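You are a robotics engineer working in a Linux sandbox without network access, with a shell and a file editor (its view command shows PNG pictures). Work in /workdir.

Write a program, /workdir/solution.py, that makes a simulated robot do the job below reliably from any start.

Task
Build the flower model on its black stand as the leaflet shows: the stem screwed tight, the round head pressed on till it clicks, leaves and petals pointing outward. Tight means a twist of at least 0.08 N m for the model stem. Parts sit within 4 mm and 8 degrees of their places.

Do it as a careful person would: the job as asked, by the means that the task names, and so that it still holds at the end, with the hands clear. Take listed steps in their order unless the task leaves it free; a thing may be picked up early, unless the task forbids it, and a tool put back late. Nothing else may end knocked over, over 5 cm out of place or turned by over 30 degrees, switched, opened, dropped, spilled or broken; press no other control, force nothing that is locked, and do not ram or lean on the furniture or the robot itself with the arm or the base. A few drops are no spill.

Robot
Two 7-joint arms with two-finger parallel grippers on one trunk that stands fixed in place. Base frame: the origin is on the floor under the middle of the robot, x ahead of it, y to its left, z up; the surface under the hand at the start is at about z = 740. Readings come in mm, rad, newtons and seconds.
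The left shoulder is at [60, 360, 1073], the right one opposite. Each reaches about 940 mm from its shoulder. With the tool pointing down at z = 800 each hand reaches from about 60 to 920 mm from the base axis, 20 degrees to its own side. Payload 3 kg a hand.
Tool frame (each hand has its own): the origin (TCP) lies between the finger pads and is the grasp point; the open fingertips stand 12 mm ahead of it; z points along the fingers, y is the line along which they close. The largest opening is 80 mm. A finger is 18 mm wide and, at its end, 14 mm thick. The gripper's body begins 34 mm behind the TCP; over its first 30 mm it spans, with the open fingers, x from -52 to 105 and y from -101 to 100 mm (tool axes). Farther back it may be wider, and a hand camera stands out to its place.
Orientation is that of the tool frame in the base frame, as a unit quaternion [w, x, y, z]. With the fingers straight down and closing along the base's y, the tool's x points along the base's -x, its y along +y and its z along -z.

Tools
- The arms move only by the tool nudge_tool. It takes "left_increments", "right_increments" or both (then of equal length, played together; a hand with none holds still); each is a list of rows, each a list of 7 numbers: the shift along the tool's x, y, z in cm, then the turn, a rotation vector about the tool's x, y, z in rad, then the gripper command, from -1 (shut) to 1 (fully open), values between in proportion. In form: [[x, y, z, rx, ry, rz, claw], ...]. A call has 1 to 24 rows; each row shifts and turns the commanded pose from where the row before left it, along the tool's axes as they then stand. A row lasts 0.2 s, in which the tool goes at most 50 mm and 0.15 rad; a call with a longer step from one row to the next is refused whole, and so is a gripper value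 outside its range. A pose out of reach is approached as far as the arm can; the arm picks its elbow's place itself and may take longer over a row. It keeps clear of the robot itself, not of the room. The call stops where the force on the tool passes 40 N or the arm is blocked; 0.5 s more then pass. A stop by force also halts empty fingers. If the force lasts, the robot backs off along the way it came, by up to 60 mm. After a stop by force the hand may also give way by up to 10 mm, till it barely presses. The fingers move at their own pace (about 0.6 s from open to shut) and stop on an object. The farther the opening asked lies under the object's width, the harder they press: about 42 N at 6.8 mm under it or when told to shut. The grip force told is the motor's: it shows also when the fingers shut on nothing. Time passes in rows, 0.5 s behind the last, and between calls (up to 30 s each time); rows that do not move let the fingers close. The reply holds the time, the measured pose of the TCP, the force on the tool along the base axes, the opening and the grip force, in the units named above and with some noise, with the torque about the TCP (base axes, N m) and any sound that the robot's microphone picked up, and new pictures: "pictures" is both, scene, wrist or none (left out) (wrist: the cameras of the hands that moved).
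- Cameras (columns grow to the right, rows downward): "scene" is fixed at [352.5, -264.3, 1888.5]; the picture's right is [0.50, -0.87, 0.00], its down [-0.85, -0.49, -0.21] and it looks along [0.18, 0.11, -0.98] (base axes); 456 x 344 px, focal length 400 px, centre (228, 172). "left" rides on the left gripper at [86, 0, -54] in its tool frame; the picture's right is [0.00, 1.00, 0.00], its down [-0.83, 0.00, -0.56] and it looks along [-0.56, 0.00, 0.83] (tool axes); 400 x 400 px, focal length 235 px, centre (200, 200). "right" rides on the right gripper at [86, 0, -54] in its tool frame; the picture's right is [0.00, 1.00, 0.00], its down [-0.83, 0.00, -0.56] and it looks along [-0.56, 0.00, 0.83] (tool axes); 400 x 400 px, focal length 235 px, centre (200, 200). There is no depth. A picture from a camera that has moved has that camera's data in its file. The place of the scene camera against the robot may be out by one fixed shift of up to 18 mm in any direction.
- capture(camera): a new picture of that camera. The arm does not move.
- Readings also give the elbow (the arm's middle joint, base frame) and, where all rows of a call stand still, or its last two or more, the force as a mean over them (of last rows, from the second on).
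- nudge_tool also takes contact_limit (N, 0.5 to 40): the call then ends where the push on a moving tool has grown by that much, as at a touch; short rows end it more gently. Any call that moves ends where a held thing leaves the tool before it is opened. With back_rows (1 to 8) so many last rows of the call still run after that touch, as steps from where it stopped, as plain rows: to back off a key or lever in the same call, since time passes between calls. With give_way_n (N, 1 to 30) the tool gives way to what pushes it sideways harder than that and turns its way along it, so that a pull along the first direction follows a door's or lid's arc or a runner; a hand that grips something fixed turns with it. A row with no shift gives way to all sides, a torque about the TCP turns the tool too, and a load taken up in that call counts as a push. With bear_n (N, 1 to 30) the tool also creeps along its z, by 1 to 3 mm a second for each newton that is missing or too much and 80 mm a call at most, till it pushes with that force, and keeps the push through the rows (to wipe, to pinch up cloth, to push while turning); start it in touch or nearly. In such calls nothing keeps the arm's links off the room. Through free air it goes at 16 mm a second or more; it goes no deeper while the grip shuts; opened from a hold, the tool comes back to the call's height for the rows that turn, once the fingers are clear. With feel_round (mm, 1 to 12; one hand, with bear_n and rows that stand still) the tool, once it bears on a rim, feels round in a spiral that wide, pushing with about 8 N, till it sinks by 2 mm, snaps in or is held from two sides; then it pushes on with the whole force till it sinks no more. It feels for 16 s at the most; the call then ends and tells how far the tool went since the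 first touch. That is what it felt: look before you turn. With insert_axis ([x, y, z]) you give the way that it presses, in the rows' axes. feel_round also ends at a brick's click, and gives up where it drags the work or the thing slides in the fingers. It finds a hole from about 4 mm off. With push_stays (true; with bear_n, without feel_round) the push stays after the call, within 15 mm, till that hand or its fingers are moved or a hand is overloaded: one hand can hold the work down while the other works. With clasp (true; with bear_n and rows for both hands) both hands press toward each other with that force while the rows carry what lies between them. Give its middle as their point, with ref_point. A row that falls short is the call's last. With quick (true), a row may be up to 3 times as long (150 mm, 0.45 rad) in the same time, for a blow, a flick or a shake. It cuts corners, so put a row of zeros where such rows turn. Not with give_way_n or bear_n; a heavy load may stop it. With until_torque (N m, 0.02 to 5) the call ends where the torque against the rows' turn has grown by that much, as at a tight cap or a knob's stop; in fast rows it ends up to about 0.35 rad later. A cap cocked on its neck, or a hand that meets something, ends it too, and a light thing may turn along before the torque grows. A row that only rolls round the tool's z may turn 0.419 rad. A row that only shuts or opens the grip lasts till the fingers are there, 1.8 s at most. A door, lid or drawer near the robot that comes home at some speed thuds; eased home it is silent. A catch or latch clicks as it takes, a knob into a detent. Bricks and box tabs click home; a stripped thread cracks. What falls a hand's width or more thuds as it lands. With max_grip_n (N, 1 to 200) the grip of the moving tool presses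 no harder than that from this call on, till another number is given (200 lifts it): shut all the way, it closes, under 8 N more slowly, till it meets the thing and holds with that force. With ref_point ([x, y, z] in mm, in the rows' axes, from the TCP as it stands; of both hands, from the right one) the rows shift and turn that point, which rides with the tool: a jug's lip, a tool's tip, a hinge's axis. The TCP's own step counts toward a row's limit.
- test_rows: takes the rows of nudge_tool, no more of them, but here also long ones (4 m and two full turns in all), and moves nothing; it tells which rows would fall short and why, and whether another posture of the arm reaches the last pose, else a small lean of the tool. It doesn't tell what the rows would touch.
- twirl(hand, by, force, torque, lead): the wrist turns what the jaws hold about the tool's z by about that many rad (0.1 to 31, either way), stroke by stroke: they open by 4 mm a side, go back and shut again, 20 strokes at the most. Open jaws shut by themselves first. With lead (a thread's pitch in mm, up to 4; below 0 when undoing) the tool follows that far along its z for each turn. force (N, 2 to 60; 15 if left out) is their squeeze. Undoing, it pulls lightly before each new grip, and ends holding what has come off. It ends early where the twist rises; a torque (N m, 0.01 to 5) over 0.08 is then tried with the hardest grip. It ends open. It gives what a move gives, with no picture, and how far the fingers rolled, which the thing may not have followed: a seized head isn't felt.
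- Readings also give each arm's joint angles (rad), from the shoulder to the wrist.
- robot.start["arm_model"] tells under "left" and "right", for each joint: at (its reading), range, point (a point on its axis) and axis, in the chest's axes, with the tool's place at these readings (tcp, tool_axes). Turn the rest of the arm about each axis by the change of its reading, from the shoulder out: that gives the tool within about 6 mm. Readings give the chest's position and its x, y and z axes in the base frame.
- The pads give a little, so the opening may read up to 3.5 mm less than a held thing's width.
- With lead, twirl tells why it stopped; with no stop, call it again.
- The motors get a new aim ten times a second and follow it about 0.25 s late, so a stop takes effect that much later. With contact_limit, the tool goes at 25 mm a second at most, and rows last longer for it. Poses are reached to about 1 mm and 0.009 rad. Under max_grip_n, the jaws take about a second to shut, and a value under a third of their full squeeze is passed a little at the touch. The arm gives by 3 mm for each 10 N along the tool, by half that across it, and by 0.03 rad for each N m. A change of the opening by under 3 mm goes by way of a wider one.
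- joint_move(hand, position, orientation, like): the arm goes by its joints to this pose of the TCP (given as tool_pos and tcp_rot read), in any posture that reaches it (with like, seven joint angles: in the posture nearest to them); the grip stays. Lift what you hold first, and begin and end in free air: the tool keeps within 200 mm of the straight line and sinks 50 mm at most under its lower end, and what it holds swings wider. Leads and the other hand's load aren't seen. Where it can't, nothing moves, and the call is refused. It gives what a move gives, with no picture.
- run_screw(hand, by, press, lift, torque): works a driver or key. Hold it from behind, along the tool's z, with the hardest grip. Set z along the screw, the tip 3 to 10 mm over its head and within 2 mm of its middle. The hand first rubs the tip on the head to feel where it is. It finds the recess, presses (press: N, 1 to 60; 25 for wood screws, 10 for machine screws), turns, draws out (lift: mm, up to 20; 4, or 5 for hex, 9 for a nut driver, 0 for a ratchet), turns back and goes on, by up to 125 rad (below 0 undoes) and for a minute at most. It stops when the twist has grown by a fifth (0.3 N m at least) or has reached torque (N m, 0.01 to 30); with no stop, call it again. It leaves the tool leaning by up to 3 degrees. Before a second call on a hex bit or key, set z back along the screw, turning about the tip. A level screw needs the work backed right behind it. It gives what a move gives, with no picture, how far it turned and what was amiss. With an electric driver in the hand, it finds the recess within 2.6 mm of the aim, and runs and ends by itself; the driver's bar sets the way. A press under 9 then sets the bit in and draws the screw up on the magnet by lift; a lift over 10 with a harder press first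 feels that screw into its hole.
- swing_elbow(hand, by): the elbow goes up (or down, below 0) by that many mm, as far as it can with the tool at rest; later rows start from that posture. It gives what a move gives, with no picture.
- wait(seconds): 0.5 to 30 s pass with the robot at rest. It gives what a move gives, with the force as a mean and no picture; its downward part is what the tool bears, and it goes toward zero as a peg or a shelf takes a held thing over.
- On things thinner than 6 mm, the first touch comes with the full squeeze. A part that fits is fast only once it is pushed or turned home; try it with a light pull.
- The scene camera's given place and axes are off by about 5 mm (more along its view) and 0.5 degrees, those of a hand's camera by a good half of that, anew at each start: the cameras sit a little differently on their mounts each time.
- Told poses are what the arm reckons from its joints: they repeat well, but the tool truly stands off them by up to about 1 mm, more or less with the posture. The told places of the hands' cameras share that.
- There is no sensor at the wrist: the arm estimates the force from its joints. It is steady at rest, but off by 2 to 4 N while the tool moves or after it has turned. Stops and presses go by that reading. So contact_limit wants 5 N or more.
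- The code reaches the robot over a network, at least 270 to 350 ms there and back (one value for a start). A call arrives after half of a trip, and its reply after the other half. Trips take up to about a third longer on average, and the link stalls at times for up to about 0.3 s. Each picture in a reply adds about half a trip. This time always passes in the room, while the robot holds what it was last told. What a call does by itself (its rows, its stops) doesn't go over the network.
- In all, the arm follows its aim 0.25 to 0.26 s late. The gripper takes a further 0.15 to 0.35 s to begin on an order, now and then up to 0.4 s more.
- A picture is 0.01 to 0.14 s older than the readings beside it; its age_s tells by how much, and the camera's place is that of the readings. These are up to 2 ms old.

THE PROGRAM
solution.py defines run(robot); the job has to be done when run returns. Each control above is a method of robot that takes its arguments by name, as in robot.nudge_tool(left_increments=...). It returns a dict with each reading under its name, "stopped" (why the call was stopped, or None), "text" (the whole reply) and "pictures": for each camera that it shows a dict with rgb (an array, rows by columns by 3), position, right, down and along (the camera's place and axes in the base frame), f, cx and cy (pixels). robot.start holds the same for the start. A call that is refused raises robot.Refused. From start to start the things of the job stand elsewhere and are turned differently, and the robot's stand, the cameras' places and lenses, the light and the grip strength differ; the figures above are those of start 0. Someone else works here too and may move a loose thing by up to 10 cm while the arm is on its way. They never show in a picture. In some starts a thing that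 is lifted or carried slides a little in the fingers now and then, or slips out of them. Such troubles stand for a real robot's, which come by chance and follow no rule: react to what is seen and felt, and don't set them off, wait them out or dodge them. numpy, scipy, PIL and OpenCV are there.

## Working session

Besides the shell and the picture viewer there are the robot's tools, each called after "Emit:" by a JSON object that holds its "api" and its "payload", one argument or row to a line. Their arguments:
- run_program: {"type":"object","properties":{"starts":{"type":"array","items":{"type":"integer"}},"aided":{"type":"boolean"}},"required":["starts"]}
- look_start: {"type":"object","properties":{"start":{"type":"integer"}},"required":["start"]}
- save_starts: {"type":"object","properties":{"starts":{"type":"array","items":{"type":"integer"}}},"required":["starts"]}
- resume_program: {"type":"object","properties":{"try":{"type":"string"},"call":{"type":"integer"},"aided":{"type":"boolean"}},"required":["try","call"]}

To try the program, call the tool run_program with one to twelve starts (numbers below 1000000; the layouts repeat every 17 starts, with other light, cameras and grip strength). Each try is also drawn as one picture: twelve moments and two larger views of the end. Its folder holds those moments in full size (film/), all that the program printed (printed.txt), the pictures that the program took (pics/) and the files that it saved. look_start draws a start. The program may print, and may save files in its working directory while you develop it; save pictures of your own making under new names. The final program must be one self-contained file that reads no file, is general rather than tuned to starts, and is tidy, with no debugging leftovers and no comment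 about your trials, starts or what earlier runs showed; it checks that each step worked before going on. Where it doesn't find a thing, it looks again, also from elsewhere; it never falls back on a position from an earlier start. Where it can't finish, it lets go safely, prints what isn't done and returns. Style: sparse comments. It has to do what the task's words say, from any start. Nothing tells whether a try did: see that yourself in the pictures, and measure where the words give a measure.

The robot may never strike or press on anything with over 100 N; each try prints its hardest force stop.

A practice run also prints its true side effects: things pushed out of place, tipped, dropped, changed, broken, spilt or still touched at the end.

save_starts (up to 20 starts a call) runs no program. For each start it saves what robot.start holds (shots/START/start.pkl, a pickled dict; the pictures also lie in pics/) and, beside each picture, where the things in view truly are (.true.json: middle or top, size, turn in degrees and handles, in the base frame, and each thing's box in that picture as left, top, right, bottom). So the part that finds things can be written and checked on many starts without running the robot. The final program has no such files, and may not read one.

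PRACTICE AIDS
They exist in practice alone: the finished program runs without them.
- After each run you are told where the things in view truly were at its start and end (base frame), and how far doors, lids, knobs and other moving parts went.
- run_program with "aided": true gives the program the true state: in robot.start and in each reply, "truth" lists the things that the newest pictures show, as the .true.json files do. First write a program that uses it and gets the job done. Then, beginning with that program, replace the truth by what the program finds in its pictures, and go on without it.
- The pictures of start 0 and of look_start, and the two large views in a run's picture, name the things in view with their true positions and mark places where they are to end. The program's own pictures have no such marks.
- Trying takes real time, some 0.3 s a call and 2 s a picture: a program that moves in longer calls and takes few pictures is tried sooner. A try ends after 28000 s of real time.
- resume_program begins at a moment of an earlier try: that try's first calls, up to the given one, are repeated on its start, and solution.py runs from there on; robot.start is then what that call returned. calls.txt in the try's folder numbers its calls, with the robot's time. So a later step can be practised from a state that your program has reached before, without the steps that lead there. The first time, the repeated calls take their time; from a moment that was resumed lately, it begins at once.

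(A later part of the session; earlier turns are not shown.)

Emit:
{"api": "run_program", "payload": {
  "starts": [51,52,53,56,57,59,64]
}}

```text
start 51: the program ran to its end; ended at 1598 s after 913 calls; force stops 0; side effects: none; picture: runs/010_start51/film.png
truly, at the start (base frame, mm): model stand middle [609.0, -90.0, 757.0], turned -90.0 degrees; model leaf middle [736.0, 378.0, 743.0], turned -97.0 degrees; model leaf middle [566.0, 341.0, 751.0], turned -77.0 degrees; sepal ring middle [717.0, -401.0, 766.0], turned 0.0 degrees; seed pod middle [612.0, -492.0, 778.0], turned -27.0 degrees; model petal middle [387.0, 90.0, 744.0], turned 80.0 degrees; model petal middle [774.0, -15.0, 744.0], turned -91.0 degrees; model petal middle [452.0, -41.0, 744.0], turned -129.0 degrees; model petal middle [515.0, 95.0, 753.0], turned 53.0 degrees; model petal middle [771.0, 66.0, 744.0], turned 177.0 degrees; model stamen middle [591.0, -245.0, 787.0], turned -100.0 degrees; model stamen middle [583.0, -288.0, 787.0], turned -100.0 degrees; model stamen middle [575.0, -332.0, 787.0], turned -101.0 degrees; model stamen middle [567.0, -375.0, 787.0], turned -101.0 degrees; model stamen middle [559.0, -418.0, 787.0], turned -101.0 degrees; model stigma middle [685.0, -567.0, 748.0], turned -61.0 degrees
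truly, at the end (base frame, mm): model stand middle [610.0, -90.0, 757.0], turned -90.0 degrees; model leaf middle [610.0, 3.0, 777.0], turned 90.0 degrees; model leaf middle [610.0, -182.0, 777.0], turned -90.0 degrees; sepal ring middle [605.0, -89.0, 850.0], turned -17.0 degrees; seed pod middle [610.0, -90.0, 909.0], turned 68.0 degrees; model petal middle [654.0, -30.0, 911.0], turned 54.0 degrees; model petal middle [681.0, -113.0, 911.0], turned -18.0 degrees; model petal middle [566.0, -29.0, 911.0], turned 126.0 degrees; model petal middle [539.0, -113.0, 911.0], turned -162.0 degrees; model petal middle [610.0, -165.0, 911.0], turned -90.0 degrees; model stamen middle [596.0, -109.0, 919.0], turned -32.0 degrees; model stamen middle [623.0, -109.0, 919.0], turned -93.0 degrees; model stamen middle [610.0, -66.0, 919.0], turned -11.0 degrees; model stamen middle [632.0, -83.0, 919.0], turned -55.0 degrees; model stamen middle [588.0, -83.0, 919.0], turned -60.0 degrees; model stigma middle [610.0, -89.0, 951.0], turned -1.0 degrees
Trouble: the leaf does not go in
Trouble: the left hand did not arrive: stopped in row 1 (left hand): the force on the tool changed by as much as was asked; the commanded pose now lies on the row's line, as far along as the tool got
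Trouble: the right arm finds no clear way
Trouble: the right arm finds no clear way
Trouble: the left arm finds no clear way
Trouble: the stamen is not seen in the fingers
The flower model is built.
real 2023 cpu 170

start 52: the program ran to its end; ended at 1506 s after 822 calls; force stops 0; side effects: none; picture: runs/010_start52/film.png
truly, at the start (base frame, mm): model stand middle [577.0, -83.0, 757.0], turned -68.0 degrees; model leaf middle [803.0, 341.0, 743.0], turned -110.0 degrees; model leaf middle [750.0, 215.0, 771.0], turned 0.0 degrees; sepal ring middle [764.0, -289.0, 765.0], turned 28.0 degrees; seed pod middle [708.0, -180.0, 760.0], turned 118.0 degrees; model petal middle [476.0, 395.0, 744.0], turned 19.0 degrees; model petal middle [623.0, 245.0, 780.0], turned 0.0 degrees; model petal middle [733.0, 27.0, 744.0], turned -103.0 degrees; model petal middle [477.0, 130.0, 744.0], turned 26.0 degrees; model petal middle [825.0, -12.0, 744.0], turned 101.0 degrees; model stamen middle [587.0, -277.0, 787.0], turned -83.0 degrees; model stamen middle [592.0, -320.0, 787.0], turned -83.0 degrees; model stamen middle [598.0, -364.0, 787.0], turned -83.0 degrees; model stamen middle [604.0, -408.0, 787.0], turned -83.0 degrees; model stamen middle [609.0, -451.0, 787.0], turned -83.0 degrees; model stigma middle [486.0, -327.0, 748.0], turned 38.0 degrees
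truly, at the end (base frame, mm): model stand middle [577.0, -83.0, 757.0], turned -68.0 degrees; model leaf middle [611.0, -169.0, 777.0], turned -68.0 degrees; model leaf middle [543.0, 3.0, 777.0], turned 112.0 degrees; sepal ring middle [576.0, -87.0, 850.0], turned 73.0 degrees; seed pod middle [577.0, -83.0, 909.0], turned -127.0 degrees; model petal middle [595.0, -10.0, 911.0], turned 77.0 degrees; model petal middle [652.0, -76.0, 911.0], turned 5.0 degrees; model petal middle [514.0, -44.0, 911.0], turned 149.0 degrees; model petal middle [606.0, -152.0, 911.0], turned -67.0 degrees; model petal middle [521.0, -132.0, 911.0], turned -139.0 degrees; model stamen middle [572.0, -106.0, 919.0], turned -77.0 degrees; model stamen middle [595.0, -67.0, 919.0], turned -18.0 degrees; model stamen middle [598.0, -95.0, 919.0], turned -37.0 degrees; model stamen middle [554.0, -84.0, 919.0], turned -87.0 degrees; model stamen middle [568.0, -61.0, 919.0], turned 38.0 degrees; model stigma middle [577.0, -83.0, 951.0], turned -114.0 degrees
Trouble: the stamen is not seen in the fingers
Trouble: the stamen does not go in
Trouble: the stamen is not seen in the fingers
The flower model is built.
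real 1962 cpu 135

start 53: the program ran to its end; ended at 933 s after 503 calls; force stops 0; side effects: none; picture: runs/010_start53/film.png
truly, at the start (base frame, mm): model stand middle [782.0, -17.0, 757.0], turned 0.0 degrees; model leaf middle [846.0, 370.0, 743.0], turned 69.0 degrees; model leaf middle [838.0, 116.0, 743.0], turned 94.0 degrees; sepal ring middle [853.0, -360.0, 766.0], turned 148.0 degrees; seed pod middle [531.0, -193.0, 760.0], turned 154.0 degrees; model petal middle [574.0, 270.0, 753.0], turned -27.0 degrees; model petal middle [505.0, -40.0, 744.0], turned -22.0 degrees; model petal middle [574.0, 406.0, 744.0], turned 73.0 degrees; model petal middle [646.0, 128.0, 753.0], turned -5.0 degrees; model petal middle [738.0, -138.0, 744.0], turned 0.0 degrees; model stamen middle [693.0, -302.0, 787.0], turned -95.0 degrees; model stamen middle [689.0, -346.0, 787.0], turned -95.0 degrees; model stamen middle [685.0, -390.0, 787.0], turned -95.0 degrees; model stamen middle [681.0, -434.0, 787.0], turned -95.0 degrees; model stamen middle [677.0, -477.0, 787.0], turned -95.0 degrees; model stigma middle [445.0, -228.0, 748.0], turned 42.0 degrees
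truly, at the end (base frame, mm): model stand middle [782.0, -17.0, 757.0], turned 0.0 degrees; model leaf middle [874.0, -17.0, 777.0], turned 0.0 degrees; model leaf middle [689.0, -17.0, 777.0], turned 180.0 degrees; sepal ring middle [786.0, -20.0, 850.0], turned 146.0 degrees; seed pod middle [782.0, -17.0, 909.0], turned 161.0 degrees; model petal middle [604.0, -185.0, 744.0], turned -60.0 degrees; model petal middle [805.0, 54.0, 911.0], turned 72.0 degrees; model petal middle [454.0, -109.0, 744.0], turned -60.0 degrees; model petal middle [529.0, -4.0, 744.0], turned -60.0 degrees; model petal middle [856.0, -16.0, 911.0], turned 0.0 degrees; model stamen middle [693.0, -302.0, 787.0], turned -95.0 degrees; model stamen middle [689.0, -346.0, 787.0], turned -95.0 degrees; model stamen middle [685.0, -390.0, 787.0], turned -95.0 degrees; model stamen middle [681.0, -434.0, 787.0], turned -95.0 degrees; model stamen middle [677.0, -477.0, 787.0], turned -95.0 degrees; model stigma middle [445.0, -228.0, 748.0], turned 42.0 degrees
Trouble: the left arm finds no clear way
Not done: 3 x petal not fitted, 5 x stamen not fitted, 1 x stigma not fitted
real 1053 cpu 82

start 56: the program ran to its end; ended at 1640 s after 898 calls; force stops 0; side effects: none; picture: runs/010_start56/film.png
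truly, at the start (base frame, mm): model stand middle [638.0, -133.0, 757.0], turned 94.0 degrees; model leaf middle [780.0, 329.0, 743.0], turned -31.0 degrees; model leaf middle [772.0, -64.0, 743.0], turned -99.0 degrees; sepal ring middle [700.0, -408.0, 766.0], turned 87.0 degrees; seed pod middle [640.0, -534.0, 760.0], turned -109.0 degrees; model petal middle [592.0, 433.0, 744.0], turned -102.0 degrees; model petal middle [687.0, 84.0, 744.0], turned -151.0 degrees; model petal middle [382.0, 149.0, 744.0], turned -74.0 degrees; model petal middle [789.0, 197.0, 744.0], turned 89.0 degrees; model petal middle [440.0, -98.0, 744.0], turned 106.0 degrees; model stamen middle [607.0, -268.0, 787.0], turned -95.0 degrees; model stamen middle [603.0, -312.0, 787.0], turned -95.0 degrees; model stamen middle [600.0, -356.0, 787.0], turned -95.0 degrees; model stamen middle [596.0, -400.0, 787.0], turned -95.0 degrees; model stamen middle [593.0, -443.0, 787.0], turned -95.0 degrees; model stigma middle [387.0, -479.0, 748.0], turned 96.0 degrees
truly, at the end (base frame, mm): model stand middle [638.0, -133.0, 757.0], turned 94.0 degrees; model leaf middle [645.0, -225.0, 777.0], turned -86.0 degrees; model leaf middle [631.0, -41.0, 777.0], turned 94.0 degrees; sepal ring middle [643.0, -134.0, 850.0], turned 166.0 degrees; seed pod middle [638.0, -133.0, 909.0], turned -143.0 degrees; model petal middle [632.0, -59.0, 911.0], turned 95.0 degrees; model petal middle [565.0, -116.0, 911.0], turned 167.0 degrees; model petal middle [707.0, -105.0, 911.0], turned 23.0 degrees; model petal middle [599.0, -197.0, 911.0], turned -121.0 degrees; model petal middle [687.0, -190.0, 911.0], turned -49.0 degrees; model stamen middle [440.0, -20.0, 746.0], turned 157.0 degrees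; model stamen middle [650.0, -113.0, 919.0], turned -84.0 degrees; model stamen middle [623.0, -116.0, 919.0], turned -72.0 degrees; model stamen middle [661.0, -139.0, 919.0], turned -74.0 degrees; model stamen middle [640.0, -157.0, 919.0], turned -27.0 degrees; model stigma middle [387.0, -479.0, 748.0], turned 96.0 degrees
Trouble: the left arm was stopped: stopped (left hand): the held thing left the tool; the commanded pose is now the measured one
Trouble: the stamen is not where it was
Trouble: no stamen was found
Trouble: no stamen was found
Trouble: no stamen was found
Trouble: no stamen was found
Trouble: no stamen was found
Trouble: no stamen was found
Trouble: no stamen was found
Trouble: no stamen was found
Not done: 1 x stamen not fitted, 1 x stigma not fitted
real 1867 cpu 168

start 57: the program ran to its end; ended at 455 s after 245 calls; force stops 0; side effects: none; picture: runs/010_start57/film.png
truly, at the start (base frame, mm): model stand middle [783.0, -168.0, 757.0], turned 2.0 degrees; model leaf middle [465.0, 137.0, 743.0], turned -93.0 degrees; model leaf middle [859.0, 163.0, 743.0], turned 89.0 degrees; sepal ring middle [829.0, -322.0, 756.0], turned 170.0 degrees; seed pod middle [723.0, -548.0, 778.0], turned 171.0 degrees; model petal middle [857.0, 316.0, 744.0], turned -83.0 degrees; model petal middle [790.0, 1.0, 744.0], turned -85.0 degrees; model petal middle [606.0, -121.0, 744.0], turned -75.0 degrees; model petal middle [539.0, 325.0, 744.0], turned -117.0 degrees; model petal middle [485.0, -24.0, 744.0], turned -133.0 degrees; model stamen middle [632.0, -324.0, 787.0], turned -77.0 degrees; model stamen middle [641.0, -367.0, 787.0], turned -77.0 degrees; model stamen middle [651.0, -410.0, 787.0], turned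 -77.0 degrees; model stamen middle [660.0, -453.0, 787.0], turned -77.0 degrees; model stamen middle [670.0, -496.0, 787.0], turned -77.0 degrees; model stigma middle [563.0, -208.0, 748.0], turned -92.0 degrees
truly, at the end (base frame, mm): model stand middle [783.0, -168.0, 757.0], turned 2.0 degrees; model leaf middle [876.0, -165.0, 777.0], turned 2.0 degrees; model leaf middle [691.0, -170.0, 777.0], turned -178.0 degrees; sepal ring middle [829.0, -322.0, 756.0], turned 170.0 degrees; seed pod middle [723.0, -548.0, 778.0], turned 171.0 degrees; model petal middle [857.0, 316.0, 744.0], turned -83.0 degrees; model petal middle [790.0, 1.0, 744.0], turned -85.0 degrees; model petal middle [606.0, -121.0, 744.0], turned -75.0 degrees; model petal middle [539.0, 325.0, 744.0], turned -117.0 degrees; model petal middle [485.0, -24.0, 744.0], turned -133.0 degrees; model stamen middle [632.0, -324.0, 787.0], turned -77.0 degrees; model stamen middle [641.0, -367.0, 787.0], turned -77.0 degrees; model stamen middle [651.0, -410.0, 787.0], turned -77.0 degrees; model stamen middle [660.0, -453.0, 787.0], turned -77.0 degrees; model stamen middle [670.0, -496.0, 787.0], turned -77.0 degrees; model stigma middle [563.0, -208.0, 748.0], turned -92.0 degrees
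Trouble: the right arm finds no clear way
Trouble: the right arm finds no clear way
Trouble: the right arm finds no clear way
Trouble: the right arm finds no clear way
Trouble: the right arm finds no clear way
Trouble: the right arm finds no clear way
Trouble: the right arm finds no clear way
Trouble: the right arm finds no clear way
Trouble: the right arm finds no clear way
Not done: 1 x stem not fitted, 1 x sepal not fitted, 1 x head not fitted, 1 x pod not fitted, 5 x petal not fitted, 5 x stamen not fitted, 1 x stigma not fitted, the stem is not screwed tight
real 560 cpu 95

start 59: the program ran to its end; ended at 1983 s after 1154 calls; force stops 0; side effects: none; picture: runs/010_start59/film.png
truly, at the start (base frame, mm): model stand middle [593.0, -31.0, 757.0], turned 96.0 degrees; model leaf middle [606.0, 384.0, 751.0], turned -83.0 degrees; model leaf middle [652.0, -172.0, 743.0], turned 3.0 degrees; sepal ring middle [701.0, -460.0, 766.0], turned 175.0 degrees; seed pod middle [730.0, -316.0, 760.0], turned 93.0 degrees; model petal middle [379.0, 168.0, 744.0], turned -159.0 degrees; model petal middle [514.0, 284.0, 753.0], turned 68.0 degrees; model petal middle [427.0, 40.0, 744.0], turned 45.0 degrees; model petal middle [882.0, 258.0, 744.0], turned 132.0 degrees; model petal middle [729.0, 85.0, 744.0], turned -57.0 degrees; model stamen middle [529.0, -280.0, 787.0], turned -90.0 degrees; model stamen middle [529.0, -324.0, 787.0], turned -90.0 degrees; model stamen middle [529.0, -368.0, 787.0], turned -90.0 degrees; model stamen middle [529.0, -412.0, 787.0], turned -90.0 degrees; model stamen middle [529.0, -456.0, 787.0], turned -90.0 degrees; model stigma middle [445.0, -299.0, 748.0], turned 52.0 degrees
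truly, at the end (base frame, mm): model stand middle [593.0, -31.0, 757.0], turned 96.0 degrees; model leaf middle [603.0, -123.0, 777.0], turned -84.0 degrees; model leaf middle [584.0, 61.0, 777.0], turned 96.0 degrees; sepal ring middle [596.0, -27.0, 850.0], turned -120.0 degrees; model petal middle [643.0, -87.0, 911.0], turned -48.0 degrees; model petal middle [662.0, -1.0, 911.0], turned 24.0 degrees; model petal middle [556.0, -96.0, 911.0], turned -120.0 degrees; model stamen middle [616.0, -36.0, 919.0], turned -48.0 degrees; model stem middle [593.0, -31.0, 818.0], turned -113.0 degrees; flower head middle [593.0, -31.0, 886.0], turned -48.0 degrees; stamen board middle [604.0, -390.0, 754.0], turned -90.0 degrees; petal board middle [590.0, 210.0, 749.0], turned -90.0 degrees
Trouble: the leaf does not go in
Trouble: the stamen is not seen in the fingers
Trouble: the stamen is not seen in the fingers
Trouble: the stamen is not seen in the fingers
Trouble: a part has come out of its seat
Trouble: no pod was found
Trouble: no pod was found
Trouble: no pod was found
Trouble: no pod was found
Trouble: no pod was found
Trouble: no pod was found
Trouble: no pod was found
Trouble: no pod was found
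Trouble: no pod was found
Not done: 1 x pod not fitted
real 2350 cpu 183

start 64: the program ran to its end; ended at 867 s after 458 calls; force stops 0; side effects: none; picture: runs/010_start64/film.png
truly, at the start (base frame, mm): model stand middle [628.0, -57.0, 757.0], turned -180.0 degrees; model leaf middle [876.0, 361.0, 743.0], turned -114.0 degrees; model leaf middle [783.0, 21.0, 743.0], turned 78.0 degrees; sepal ring middle [825.0, -150.0, 761.0], turned -163.0 degrees; seed pod middle [702.0, -198.0, 778.0], turned 88.0 degrees; model petal middle [679.0, 277.0, 780.0], turned 2.0 degrees; model petal middle [537.0, 81.0, 744.0], turned -75.0 degrees; model petal middle [685.0, 53.0, 744.0], turned 177.0 degrees; model petal middle [903.0, 212.0, 744.0], turned 11.0 degrees; model stamen middle [642.0, -162.0, 787.0], turned -94.0 degrees; model stamen middle [639.0, -206.0, 787.0], turned -94.0 degrees; model stamen middle [636.0, -250.0, 787.0], turned -94.0 degrees; model stamen middle [632.0, -294.0, 787.0], turned -94.0 degrees; model stamen middle [629.0, -338.0, 787.0], turned -94.0 degrees; model stigma middle [753.0, -611.0, 748.0], turned 44.0 degrees; model stem middle [547.0, -402.0, 794.0], turned -36.0 degrees
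truly, at the end (base frame, mm): model stand middle [628.0, -57.0, 757.0], turned -180.0 degrees; model leaf middle [876.0, 361.0, 743.0], turned -114.0 degrees; model leaf middle [409.0, -65.0, 743.0], turned 0.0 degrees; sepal ring middle [825.0, -150.0, 761.0], turned -163.0 degrees; seed pod middle [702.0, -198.0, 778.0], turned 88.0 degrees; model petal middle [737.0, 380.0, 753.0], turned -146.0 degrees; model petal middle [679.0, 277.0, 780.0], turned 2.0 degrees; model petal middle [537.0, 81.0, 744.0], turned -75.0 degrees; model petal middle [380.0, 114.0, 744.0], turned 60.0 degrees; model petal middle [903.0, 212.0, 744.0], turned 11.0 degrees; model stamen middle [642.0, -162.0, 787.0], turned -94.0 degrees; model stamen middle [639.0, -206.0, 787.0], turned -94.0 degrees; model stamen middle [636.0, -250.0, 787.0], turned -94.0 degrees; model stamen middle [632.0, -294.0, 787.0], turned -94.0 degrees; model stamen middle [629.0, -338.0, 787.0], turned -94.0 degrees; model stigma middle [753.0, -611.0, 748.0], turned 44.0 degrees
Trouble: the stand is not where it was
Trouble: the stand is not where it was
Trouble: the stand is not where it was
Trouble: the stand is not where it was
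Trouble: the stand is not where it was
Trouble: the stand is not where it was
Trouble: the leaf is not seen in the fingers
Not done: 2 x leaf not fitted, 1 x stem not fitted, 1 x sepal not fitted, 1 x head not fitted, 1 x pod not fitted, 5 x petal not fitted, 5 x stamen not fitted, 1 x stigma not fitted, the stem is not screwed tight
real 1092 cpu 134
```

```bash
cd /workdir && wc -l src/*.py && cat src/i_build.py
```

```text
  191 src/a_geom.py
   74 src/b_shapes.py
  271 src/c_vision.py
  213 src/d_find.py
  156 src/e_arms.py
  140 src/f_robot.py
  222 src/g_plan.py
  132 src/h_survey.py
  378 src/i_build.py
 1777 total
# ---------------------------------------------------------------- building

STEPS = [  # in the leaflet's order: the part, what it goes on, its seats there
    ("leaf", "stand", LEAF_SLOTS),
    ("stem", "stand", [shift(z=22)]),
    ("sepal", "stem", [shift(z=78) @ rz(FIFTH / 2)]),
    ("head", "stem", [shift(z=127)]),
    ("pod", "head", [shift()]),
    ("petal", "head", PETAL_SLOTS),
    ("stamen", "head", STAMEN_HOLES),
    ("stigma", "pod", [shift(z=40)]),
]
THREAD, PITCH = 4.5, 1.5
TRIES = 10


def above_table(tool, opening):
    return shift(z=max(TABLE + 0.7 - carry(tool, hand_corners(opening))[:, 2].min(), 0)) @ tool


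class Builder(Surveyor):
    """Carries out the steps, checks each, and starts one over when it goes wrong."""

    def check_grip(self, hand, grip):
        if not -4 < self.widths[hand] - grip.width < 3:
            raise Trouble(f"the {hand} hand does not hold the part as it should")

    def grasp(self, hand, kind, grip):
        self.jaws(hand, 0)
        self.check_grip(hand, grip)
        part = Body(kind, inv(grip.T), hand=hand)
        part.grip = grip
        return part

    def let_go(self, hand, spare, back):
        self.jaws(hand, self.held.pop(hand).grip.width + spare)
        self.line(hand, self.tools[hand] @ shift(z=-back), step=15)
        self.jaws(hand, 80)

    def take(self, stop):
        hand, part, grip = stop.hand, stop.what, stop.grip
        hold, views = inv(part.T) @ stop.T, []
        self.go(hand, stop.q)
        for back in (20, 0):
            views.append(self.view(hand))
            was = part.T
            fit({part: spread(2, 2, hold)}, views, self.things(), (9, 5, 3, 2), 0.1)
            found, shown = coloured(part, views[-1], self.things() + views[-1].hands())
            good, seen = part.tally.get(views[-1], (0, 0))
            note(self, "look", found, shown, good, seen, untwist(inv(was @ hold) @ part.T @ hold) * [1, 1, 1, 57, 57, 57])
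            if found < 0.2 * shown or good < 0.4 * seen or not within(part.T @ hold, stop.T, 10, 12):
                raise Trouble(f"the {part.kind} is not where it was")
            self.openings[hand] = stop.opening
            self.move(hand, above_table(part.T @ hold, stop.opening) @ shift(z=-back), step=10, contact_limit=14)
        self.jaws(hand, 0, 8)
        self.move(hand, shift(z=6) @ self.aims[hand], step=3)
        self.held[hand] = self.grasp(hand, part.kind, grip)
        self.loose.remove(part)
        self.move(hand, shift(z=44) @ self.aims[hand], step=10)
        self.check_grip(hand, grip)

    def find_in_hand(self, part, views):
        """Fits a held part to the views, also if it has slid or turned between the fingers."""
        def refined(T):
            body = Body(part.kind, T, hand=part.hand)
            for view in views:
                view.held = [body]
            fit({body: spread([3, 1, 3], [2, 6, 4], inv(T))}, views, self.things(), (9, 5, 3, 2),
                [0 if view.hand == part.hand else 1.5 for view in views])
            return body

        best = refined(part.T)
        if best.match < 0.75:
            slid = [Body(part.kind, shift(x, 0, z) @ ry(turn) @ part.T, hand=part.hand)
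                    for x, z, turn in grid([0, -5, 5], [0, 5, 10, 16, -5], [0, -0.2, 0.2, -0.45, 0.45])]
            slid.sort(key=lambda body: -sum(coloured(body, view)[0] for view in views))
            best = max([best] + [refined(body.T) for body in slid[:8]], key=lambda b: b.seen * b.match ** 3)
        for view in views:
            view.held = [part]
        note(self, "in hand", best.match, best.seen, untwist(best.T @ part.grip.T) * [1, 1, 1, 57, 57, 57])
        if best.match > 0.5:
            part.T = best.T

    def set_down(self, stop):
        hand, part = stop.hand, self.held[stop.hand]
        self.go(hand, stop.q)
        self.check_grip(hand, part.grip)
        self.find_in_hand(part, [self.view(hand)])
        T = above_table(stop.place @ inv(part.T), stop.opening)
        self.move(hand, shift(z=45) @ T)
        self.move(hand, shift(z=15) @ T, step=10, contact_limit=14)
        self.line(hand, T, step=3, contact_limit=9)
        self.loose.append(Body(part.kind, stop.place))
        self.let_go(hand, 10, HOVER)
        fit({self.loose[-1]: spread(4, 5)}, [self.view(hand)], self.things(), (12, 8, 5, 3, 2), 0)

    def hand_over(self, given, taken):
        giver, taker = given.hand, taken.hand
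        part, hold = self.held[giver], inv(taken.place) @ taken.T
        self.go(giver, given.q)
        self.go(taker, taken.q, False)
        views = [self.view(giver)]
        for back in (20, 0):
            views.append(self.view(taker))
            self.find_in_hand(part, views)
            fit({part: spread(2, 2, inv(part.T))}, views, self.things(), (6, 3, 2), [1.5, 0.1, 0.1][:len(views)])
            T = part.at(self.tools) @ hold
            note(self, "pass look", part.match, part.seen, untwist(part.T @ given.grip.T) * [1, 1, 1, 57, 57, 57])
            if part.match < 0.45 or hands_gap(inv(self.tools[giver]) @ T, given.grip.width, taken.grip.width) < 0:
                raise Trouble(f"the {part.kind} has shifted in the fingers")
            self.openings[taker] = taken.opening
            self.move(taker, T @ shift(z=-back), step=10, contact_limit=14)
        self.jaws(taker, 0, 8)
        self.held[taker] = self.grasp(taker, part.kind, taken.grip)
        self.let_go(giver, 10, HOVER)
        self.check_grip(taker, taken.grip)

    def watch(self, stop):
        """Puts the free hand where its camera sees the seat from another side."""
        hand, free, (base, seat) = stop.hand, OTHER[stop.hand], stop.what
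        part, room, middle = self.held[hand], self.room(), (base.T @ seat)[:3, 3] + 10 * UP
        T = shift(z=ENTRY[part.kind] + 4) @ stop.T
        ray = unit(middle - (T @ CAMERA)[:3, 3])
        path = [self.arms[hand].follow([P], self.wall, self.joints[hand]) for P in (stop.T, stop.T @ shift(z=-45))]
        limbs = [self.limb(hand)] + [self.limb(hand, found[0][0]) for found in path]

        def worth(q):
            limb = self.limb(free, q)
            if min(room.hand_gap(limb[0], 80), room.link_gap(limb[1]), *[arm_gap(limb, l) - 15 for l in limbs]) < 25:
                return -1
            view = View(self.robot.start["pictures"][free], self.lenses[free], {hand: T, free: limb[0]}, self.widths, free)
            drawn = {body: Drawn(body, view) for body in [part] + self.built + view.hands()}
            shown = []
            for body in (part, base):
                uv = drawn[body].outline(view, [d for b, d in drawn.items() if b is not body], 3)[2]
                shown.append(np.tanh(np.exp(-norm(uv - view.project(middle)) / 40).sum() / 15))
            crossing = np.cross(ray, unit(middle - view.camera()[:3, 3]))
            return norm(crossing * [0.5, 0.5, 1.3]) * np.sqrt(np.prod(shown))

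        options = [(1.2 * worth(self.joints[free]), self.joints[free])]
        for heading, dip, far in grid(np.arange(-150, 151, 30) * DEG, [28 * DEG, 42 * DEG], [230, 290]):
            eye = middle - far * (rz(heading) @ ry(dip))[:3, 0]
            found = self.arms[free].follow([sight(eye, heading, dip + 4 * DEG)], self.wall)
            if found:
                options.append((worth(found[0][0]) - 0.08 * found[1], found[0][0]))
        for value, q in sorted(options, key=COST)[:-4:-1]:
            note(self, "watch", value, options[0][0])
            if value > -0.5:
                with suppress(Trouble):
                    return self.go(free, q, False)
        self.park(free)

    def measure(self, hand):
        """Finds the held part and the model with both cameras."""
        part, views = self.held[hand], [self.view(hand), self.view(OTHER[hand])]
        self.check_grip(hand, part.grip)
        self.find_in_hand(part, views)
        if not self.gauge(views, [0, 1.5]):
            self.find_model(views)
            raise Trouble("the stand is not where it was")
        note(self, "measure", [np.ravel(list(b.tally.values())).tolist() for b in [part] + [b for b in self.built if b.kind in CORE]], "grip", untwist(part.T @ part.grip.T) * [1, 1, 1, 57, 57, 57])
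        if part.match < 0.45:
            raise Trouble(f"the {part.kind} is not seen in the fingers")

    def push_home(self, hand, height):
        """Presses the held part into its seat, feeling for the way in; height tells how far it is above it."""
        kind = self.held[hand].kind
        self.press(hand, 5 if kind == "stem" else 7)
        note(self, "pressed", height())
        if height() > ENTRY[kind] - 4:
            self.press(hand, 8, feel_round=3)
            note(self, "felt", height(), brief(self.reply))
        if kind == "head":
            for force in (12, 18, 25):
                if self.reply.get("heard") or height() > 8:
                    break
                self.press(hand, force)
                note(self, "pressed", force, height(), brief(self.reply))
            return height() < (3 if self.reply.get("heard") else 1.2)
        home = 2.2 + THREAD * (kind == "stem")
        if home < height() < ENTRY[kind] - 2:
            self.press(hand, 14)
            note(self, "pressed hard", height())
        return height() < home

    def screw(self, hand, grip):
        """Turns the stem, held from straight above, till the twist shows it tight."""
        stem = self.held[hand].at(self.tools)
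        if not within(stem @ grip.T, self.tools[hand], 2.5, 3):
            self.line(hand, self.tools[hand])
            self.jaws(hand, grip.width + 8)
            self.move(hand, stem @ grip.T, step=3, contact_limit=10)
            self.grasp(hand, "stem", grip)
            self.press(hand, 5)
        for by, torque in ((25, 0.16), (12, 0.13), (12, 0.1)):
            self.call("twirl", hand=hand, by=by, force=25, torque=torque, lead=PITCH)
            self.aims[hand] = self.tools[hand]
            note(self, "twirl", brief(self.reply))
            if "torque asked" in (self.reply["stopped"] or ""):
                return True
        return False

    def mount(self, stop):
        hand, part, (base, seat) = stop.hand, self.held[stop.hand], stop.what
        spun, entry = inv(base.T) @ stop.place, ENTRY[part.kind]

        def aim(above):
            return base.T @ spun @ shift(z=above) @ inv(part.T)

        def height():
            return (inv(base.T @ spun) @ part.at(self.tools))[2, 3]

        def line_up(above):
            self.measure(hand)
            note(self, "off", untwist(inv(base.T @ spun) @ part.at(self.tools)) * [1, 1, 1, 57, 57, 57], "gap", self.room().hand_gap(aim(0), self.widths[hand]))
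            if not within(aim(0), stop.T, 15, 15) or self.room().hand_gap(aim(0), self.widths[hand]) < -1.5:
                raise Trouble(f"the {part.kind} has shifted in the fingers")
            self.move(hand, aim(max(height(), above)))
            self.move(hand, aim(above), step=10, contact_limit=12)

        self.go(hand, stop.q)
        self.watch(stop)
        line_up(entry + 5)
        for _ in range(3):
            line_up(entry + 2)
            note(self, "lined", untwist(inv(base.T @ spun) @ part.at(self.tools)) * [1, 1, 1, 57, 57, 57])
            self.line(hand, aim(0), step=3, contact_limit=7)
            note(self, "down", untwist(inv(base.T @ spun) @ part.at(self.tools)) * [1, 1, 1, 57, 57, 57])
            if self.push_home(hand, height):
                self.measure(hand)
                if height() < 3 + THREAD * (part.kind == "stem"):
                    break
            self.line(hand, self.tools[hand])
            self.move(hand, shift(z=max(entry + 5 - height(), 4)) @ self.tools[hand], step=4, contact_limit=14)
            self.aims[hand] = self.tools[hand]
        else:
            raise Trouble(f"the {part.kind} does not go in")
        if part.kind == "stem":
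            self.tight = self.screw(hand, grips("stem")[0])
        else:
            self.line(hand, self.tools[hand])
        placed = Body(part.kind, base.T @ seat @ ry(3 * DEG * (part.kind in BLADED)))
        placed.base, placed.seat = base, seat
        self.built.append(placed)
        self.let_go(hand, 7, 45)
        views = [self.view(hand), self.view(OTHER[hand])]
        if not self.gauge(views, [0, 1.5], [placed] * (part.kind not in CORE)) or not self.seated(placed, views, 3.5, 8):
            raise Trouble(f"the {part.kind} does not sit right")

    def get_clear(self):
        """Backs both hands off after a trouble; a part that is still in the fingers stays there."""
        self.call("wait", seconds=1)
        for hand in sorted(HANDS, key=lambda h: h in self.held):
            if self.widths[hand] < 1.5:
                self.held.pop(hand, None)
            part, hemmed_in = self.held.get(hand), self.gap(hand, self.joints[hand], self.room()) < 20
            if part:
                if hemmed_in:
                    self.line(hand, self.tools[hand])
                    self.line(hand, shift(z=50) @ self.tools[hand], step=10, contact_limit=14)
                self.find_in_hand(part, [self.view(hand)])
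                final = part.grip.final and -4 < self.widths[hand] - part.grip.width < 3
                part.grip = Grip(inv(part.T), part.grip.width if final else self.widths[hand], part.grip.cost + 3, final)
            elif self.openings[hand] < 80:
                self.jaws(hand, max(self.openings[hand], self.widths[hand] + 7 * (not self.openings[hand])))
                self.line(hand, self.tools[hand] @ shift(z=-HOVER * hemmed_in), step=15)
                self.jaws(hand, 80)

    def open_steps(self):
        steps = [(kind, on, [s for s in seats if not any(b.seat is s for b in self.built)]) for kind, on, seats in STEPS]
        return [step for step in steps if step[2]]

    def model_before(self, kind):
        """The model's parts as they will stand when the last part of a kind is fetched."""
        bodies = self.built[:1]
        for step, on, seats in STEPS:
            if step != kind or len(seats) > 1:
                bodies += [Body(step, base.T @ seat) for base in bodies if base.kind == on for seat in seats]
            if step == kind:
                return bodies[1:]

    def clear_away(self, part, shunned):
        """Stops that take a part to a bare place where the growing model leaves it in reach."""
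        planner = Planner(self, [part], shunned, self.model_before(part.kind))
        planner.takes = Planner(self, [part], shunned).takes
        return planner.setting_down()[1]

    def gets_boxed_in(self, part):
        now, later = [min(map(COST, Planner(self, [part], (), to_come, 0).takes), default=np.inf)
                      for to_come in ((), self.model_before(part.kind))]
        return later > now + 5

    def choose(self, shunned):
        """The stops for the next move: making room if that is needed, or else fitting a part."""
        kind, on, seats = self.open_steps()[0]
        base = next(body for body in self.built if body.kind == on)
        seat = max(seats, key=lambda s: min(norm((base.T @ s)[:3, 3] - arm.shoulder) for arm in self.arms.values()))
        parts = list(self.held.values()) or [part for part in self.loose if part.kind == kind]
        if not parts:
            raise Trouble(f"no {kind} was found")
        if parts[0].kind != kind:
            return Planner(self, parts, shunned).setting_down()[1]
        for part in [] if self.held else self.loose:
            if norm((part.middle() - base.T[:3, 3])[:2]) < 240 and self.gets_boxed_in(part):
                if stops := part.kind == kind and Planner(self, [part], shunned).plan(base, seat) or self.clear_away(part, shunned):
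                    return stops
        if stops := Planner(self, parts, shunned).plan(base, seat):
            return stops
        crowded = [part.middle() for part in parts] + [base.middle()]
        for part in [] if self.held else sorted(self.loose, key=lambda b: norm(b.middle() - crowded).min()):
            if part.kind != "stamen" and norm(part.middle() - crowded).min() < 170 and (stops := self.clear_away(part, shunned)):
                return stops
        return None

    def advance(self, shunned):
        """Fits the next part or lays one better; the stops that it tries are added to shunned."""
        stops = self.choose(shunned)
        if not stops:
            raise Trouble(f"the hands find no way to fit the {self.open_steps()[0][0]}")
        note(self, "PLAN", (stops[0].what or self.held[stops[0].hand]).kind, [(s.hand, round(float(s.cost), 1), round(lean_of(s.T) / DEG)) for s in stops], "" if stops[-1].what else "LAY")
        shunned += stops
        first, *passing, last = stops
        if not self.held:
            self.take(first)
        if passing:
            self.hand_over(*passing)
        if last.what:
            self.mount(last)
        else:
            self.set_down(last)
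            shunned.pop()

    def empty_hands(self):
        for part in list(self.held.values()):
            stops = Planner(self, [part]).setting_down()[1]
            if not stops:
                raise Trouble(f"there is no place to set the {part.kind} down")
            self.set_down(stops[-1])

    def build(self):
        """Works till the model is whole and has been looked over, or one step has failed too often."""
        tries, most, shunned, troubled = 0, 0, [], False
        while tries < TRIES:
            tries += 1
            try:
                if troubled:
                    self.get_clear()
                if not self.built:
                    self.survey()
                elif troubled:
                    self.resurvey()
                troubled = False
                if self.open_steps():
                    self.advance(shunned)
                if not self.open_steps():
                    self.inspect()
                    if not self.open_steps():
                        return
                    raise Trouble("a part has come out of its seat")
            except (Trouble, self.robot.Refused) as trouble:
                print("Trouble:", trouble)
                note(self, "TROUBLE", trouble)
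                troubled = True
            if len(self.built) > most:
                tries, most, shunned = 0, len(self.built), []

    def finish(self):
        """Lets go of what is still held, takes the hands clear and tells what is not done."""
        for step in (self.get_clear, self.empty_hands, *[lambda h=hand: self.go(h, self.home(h)) for hand in HANDS]):
            with suppress(Trouble, self.robot.Refused):
                step()
        undone = [f"{len(seats)} x {kind} not fitted" for kind, _, seats in self.open_steps()]
        undone += ["the stem is not screwed tight"] * (not self.tight)
        print("Not done: " + ", ".join(undone) if undone else "The flower model is built.")

    tight = False
```

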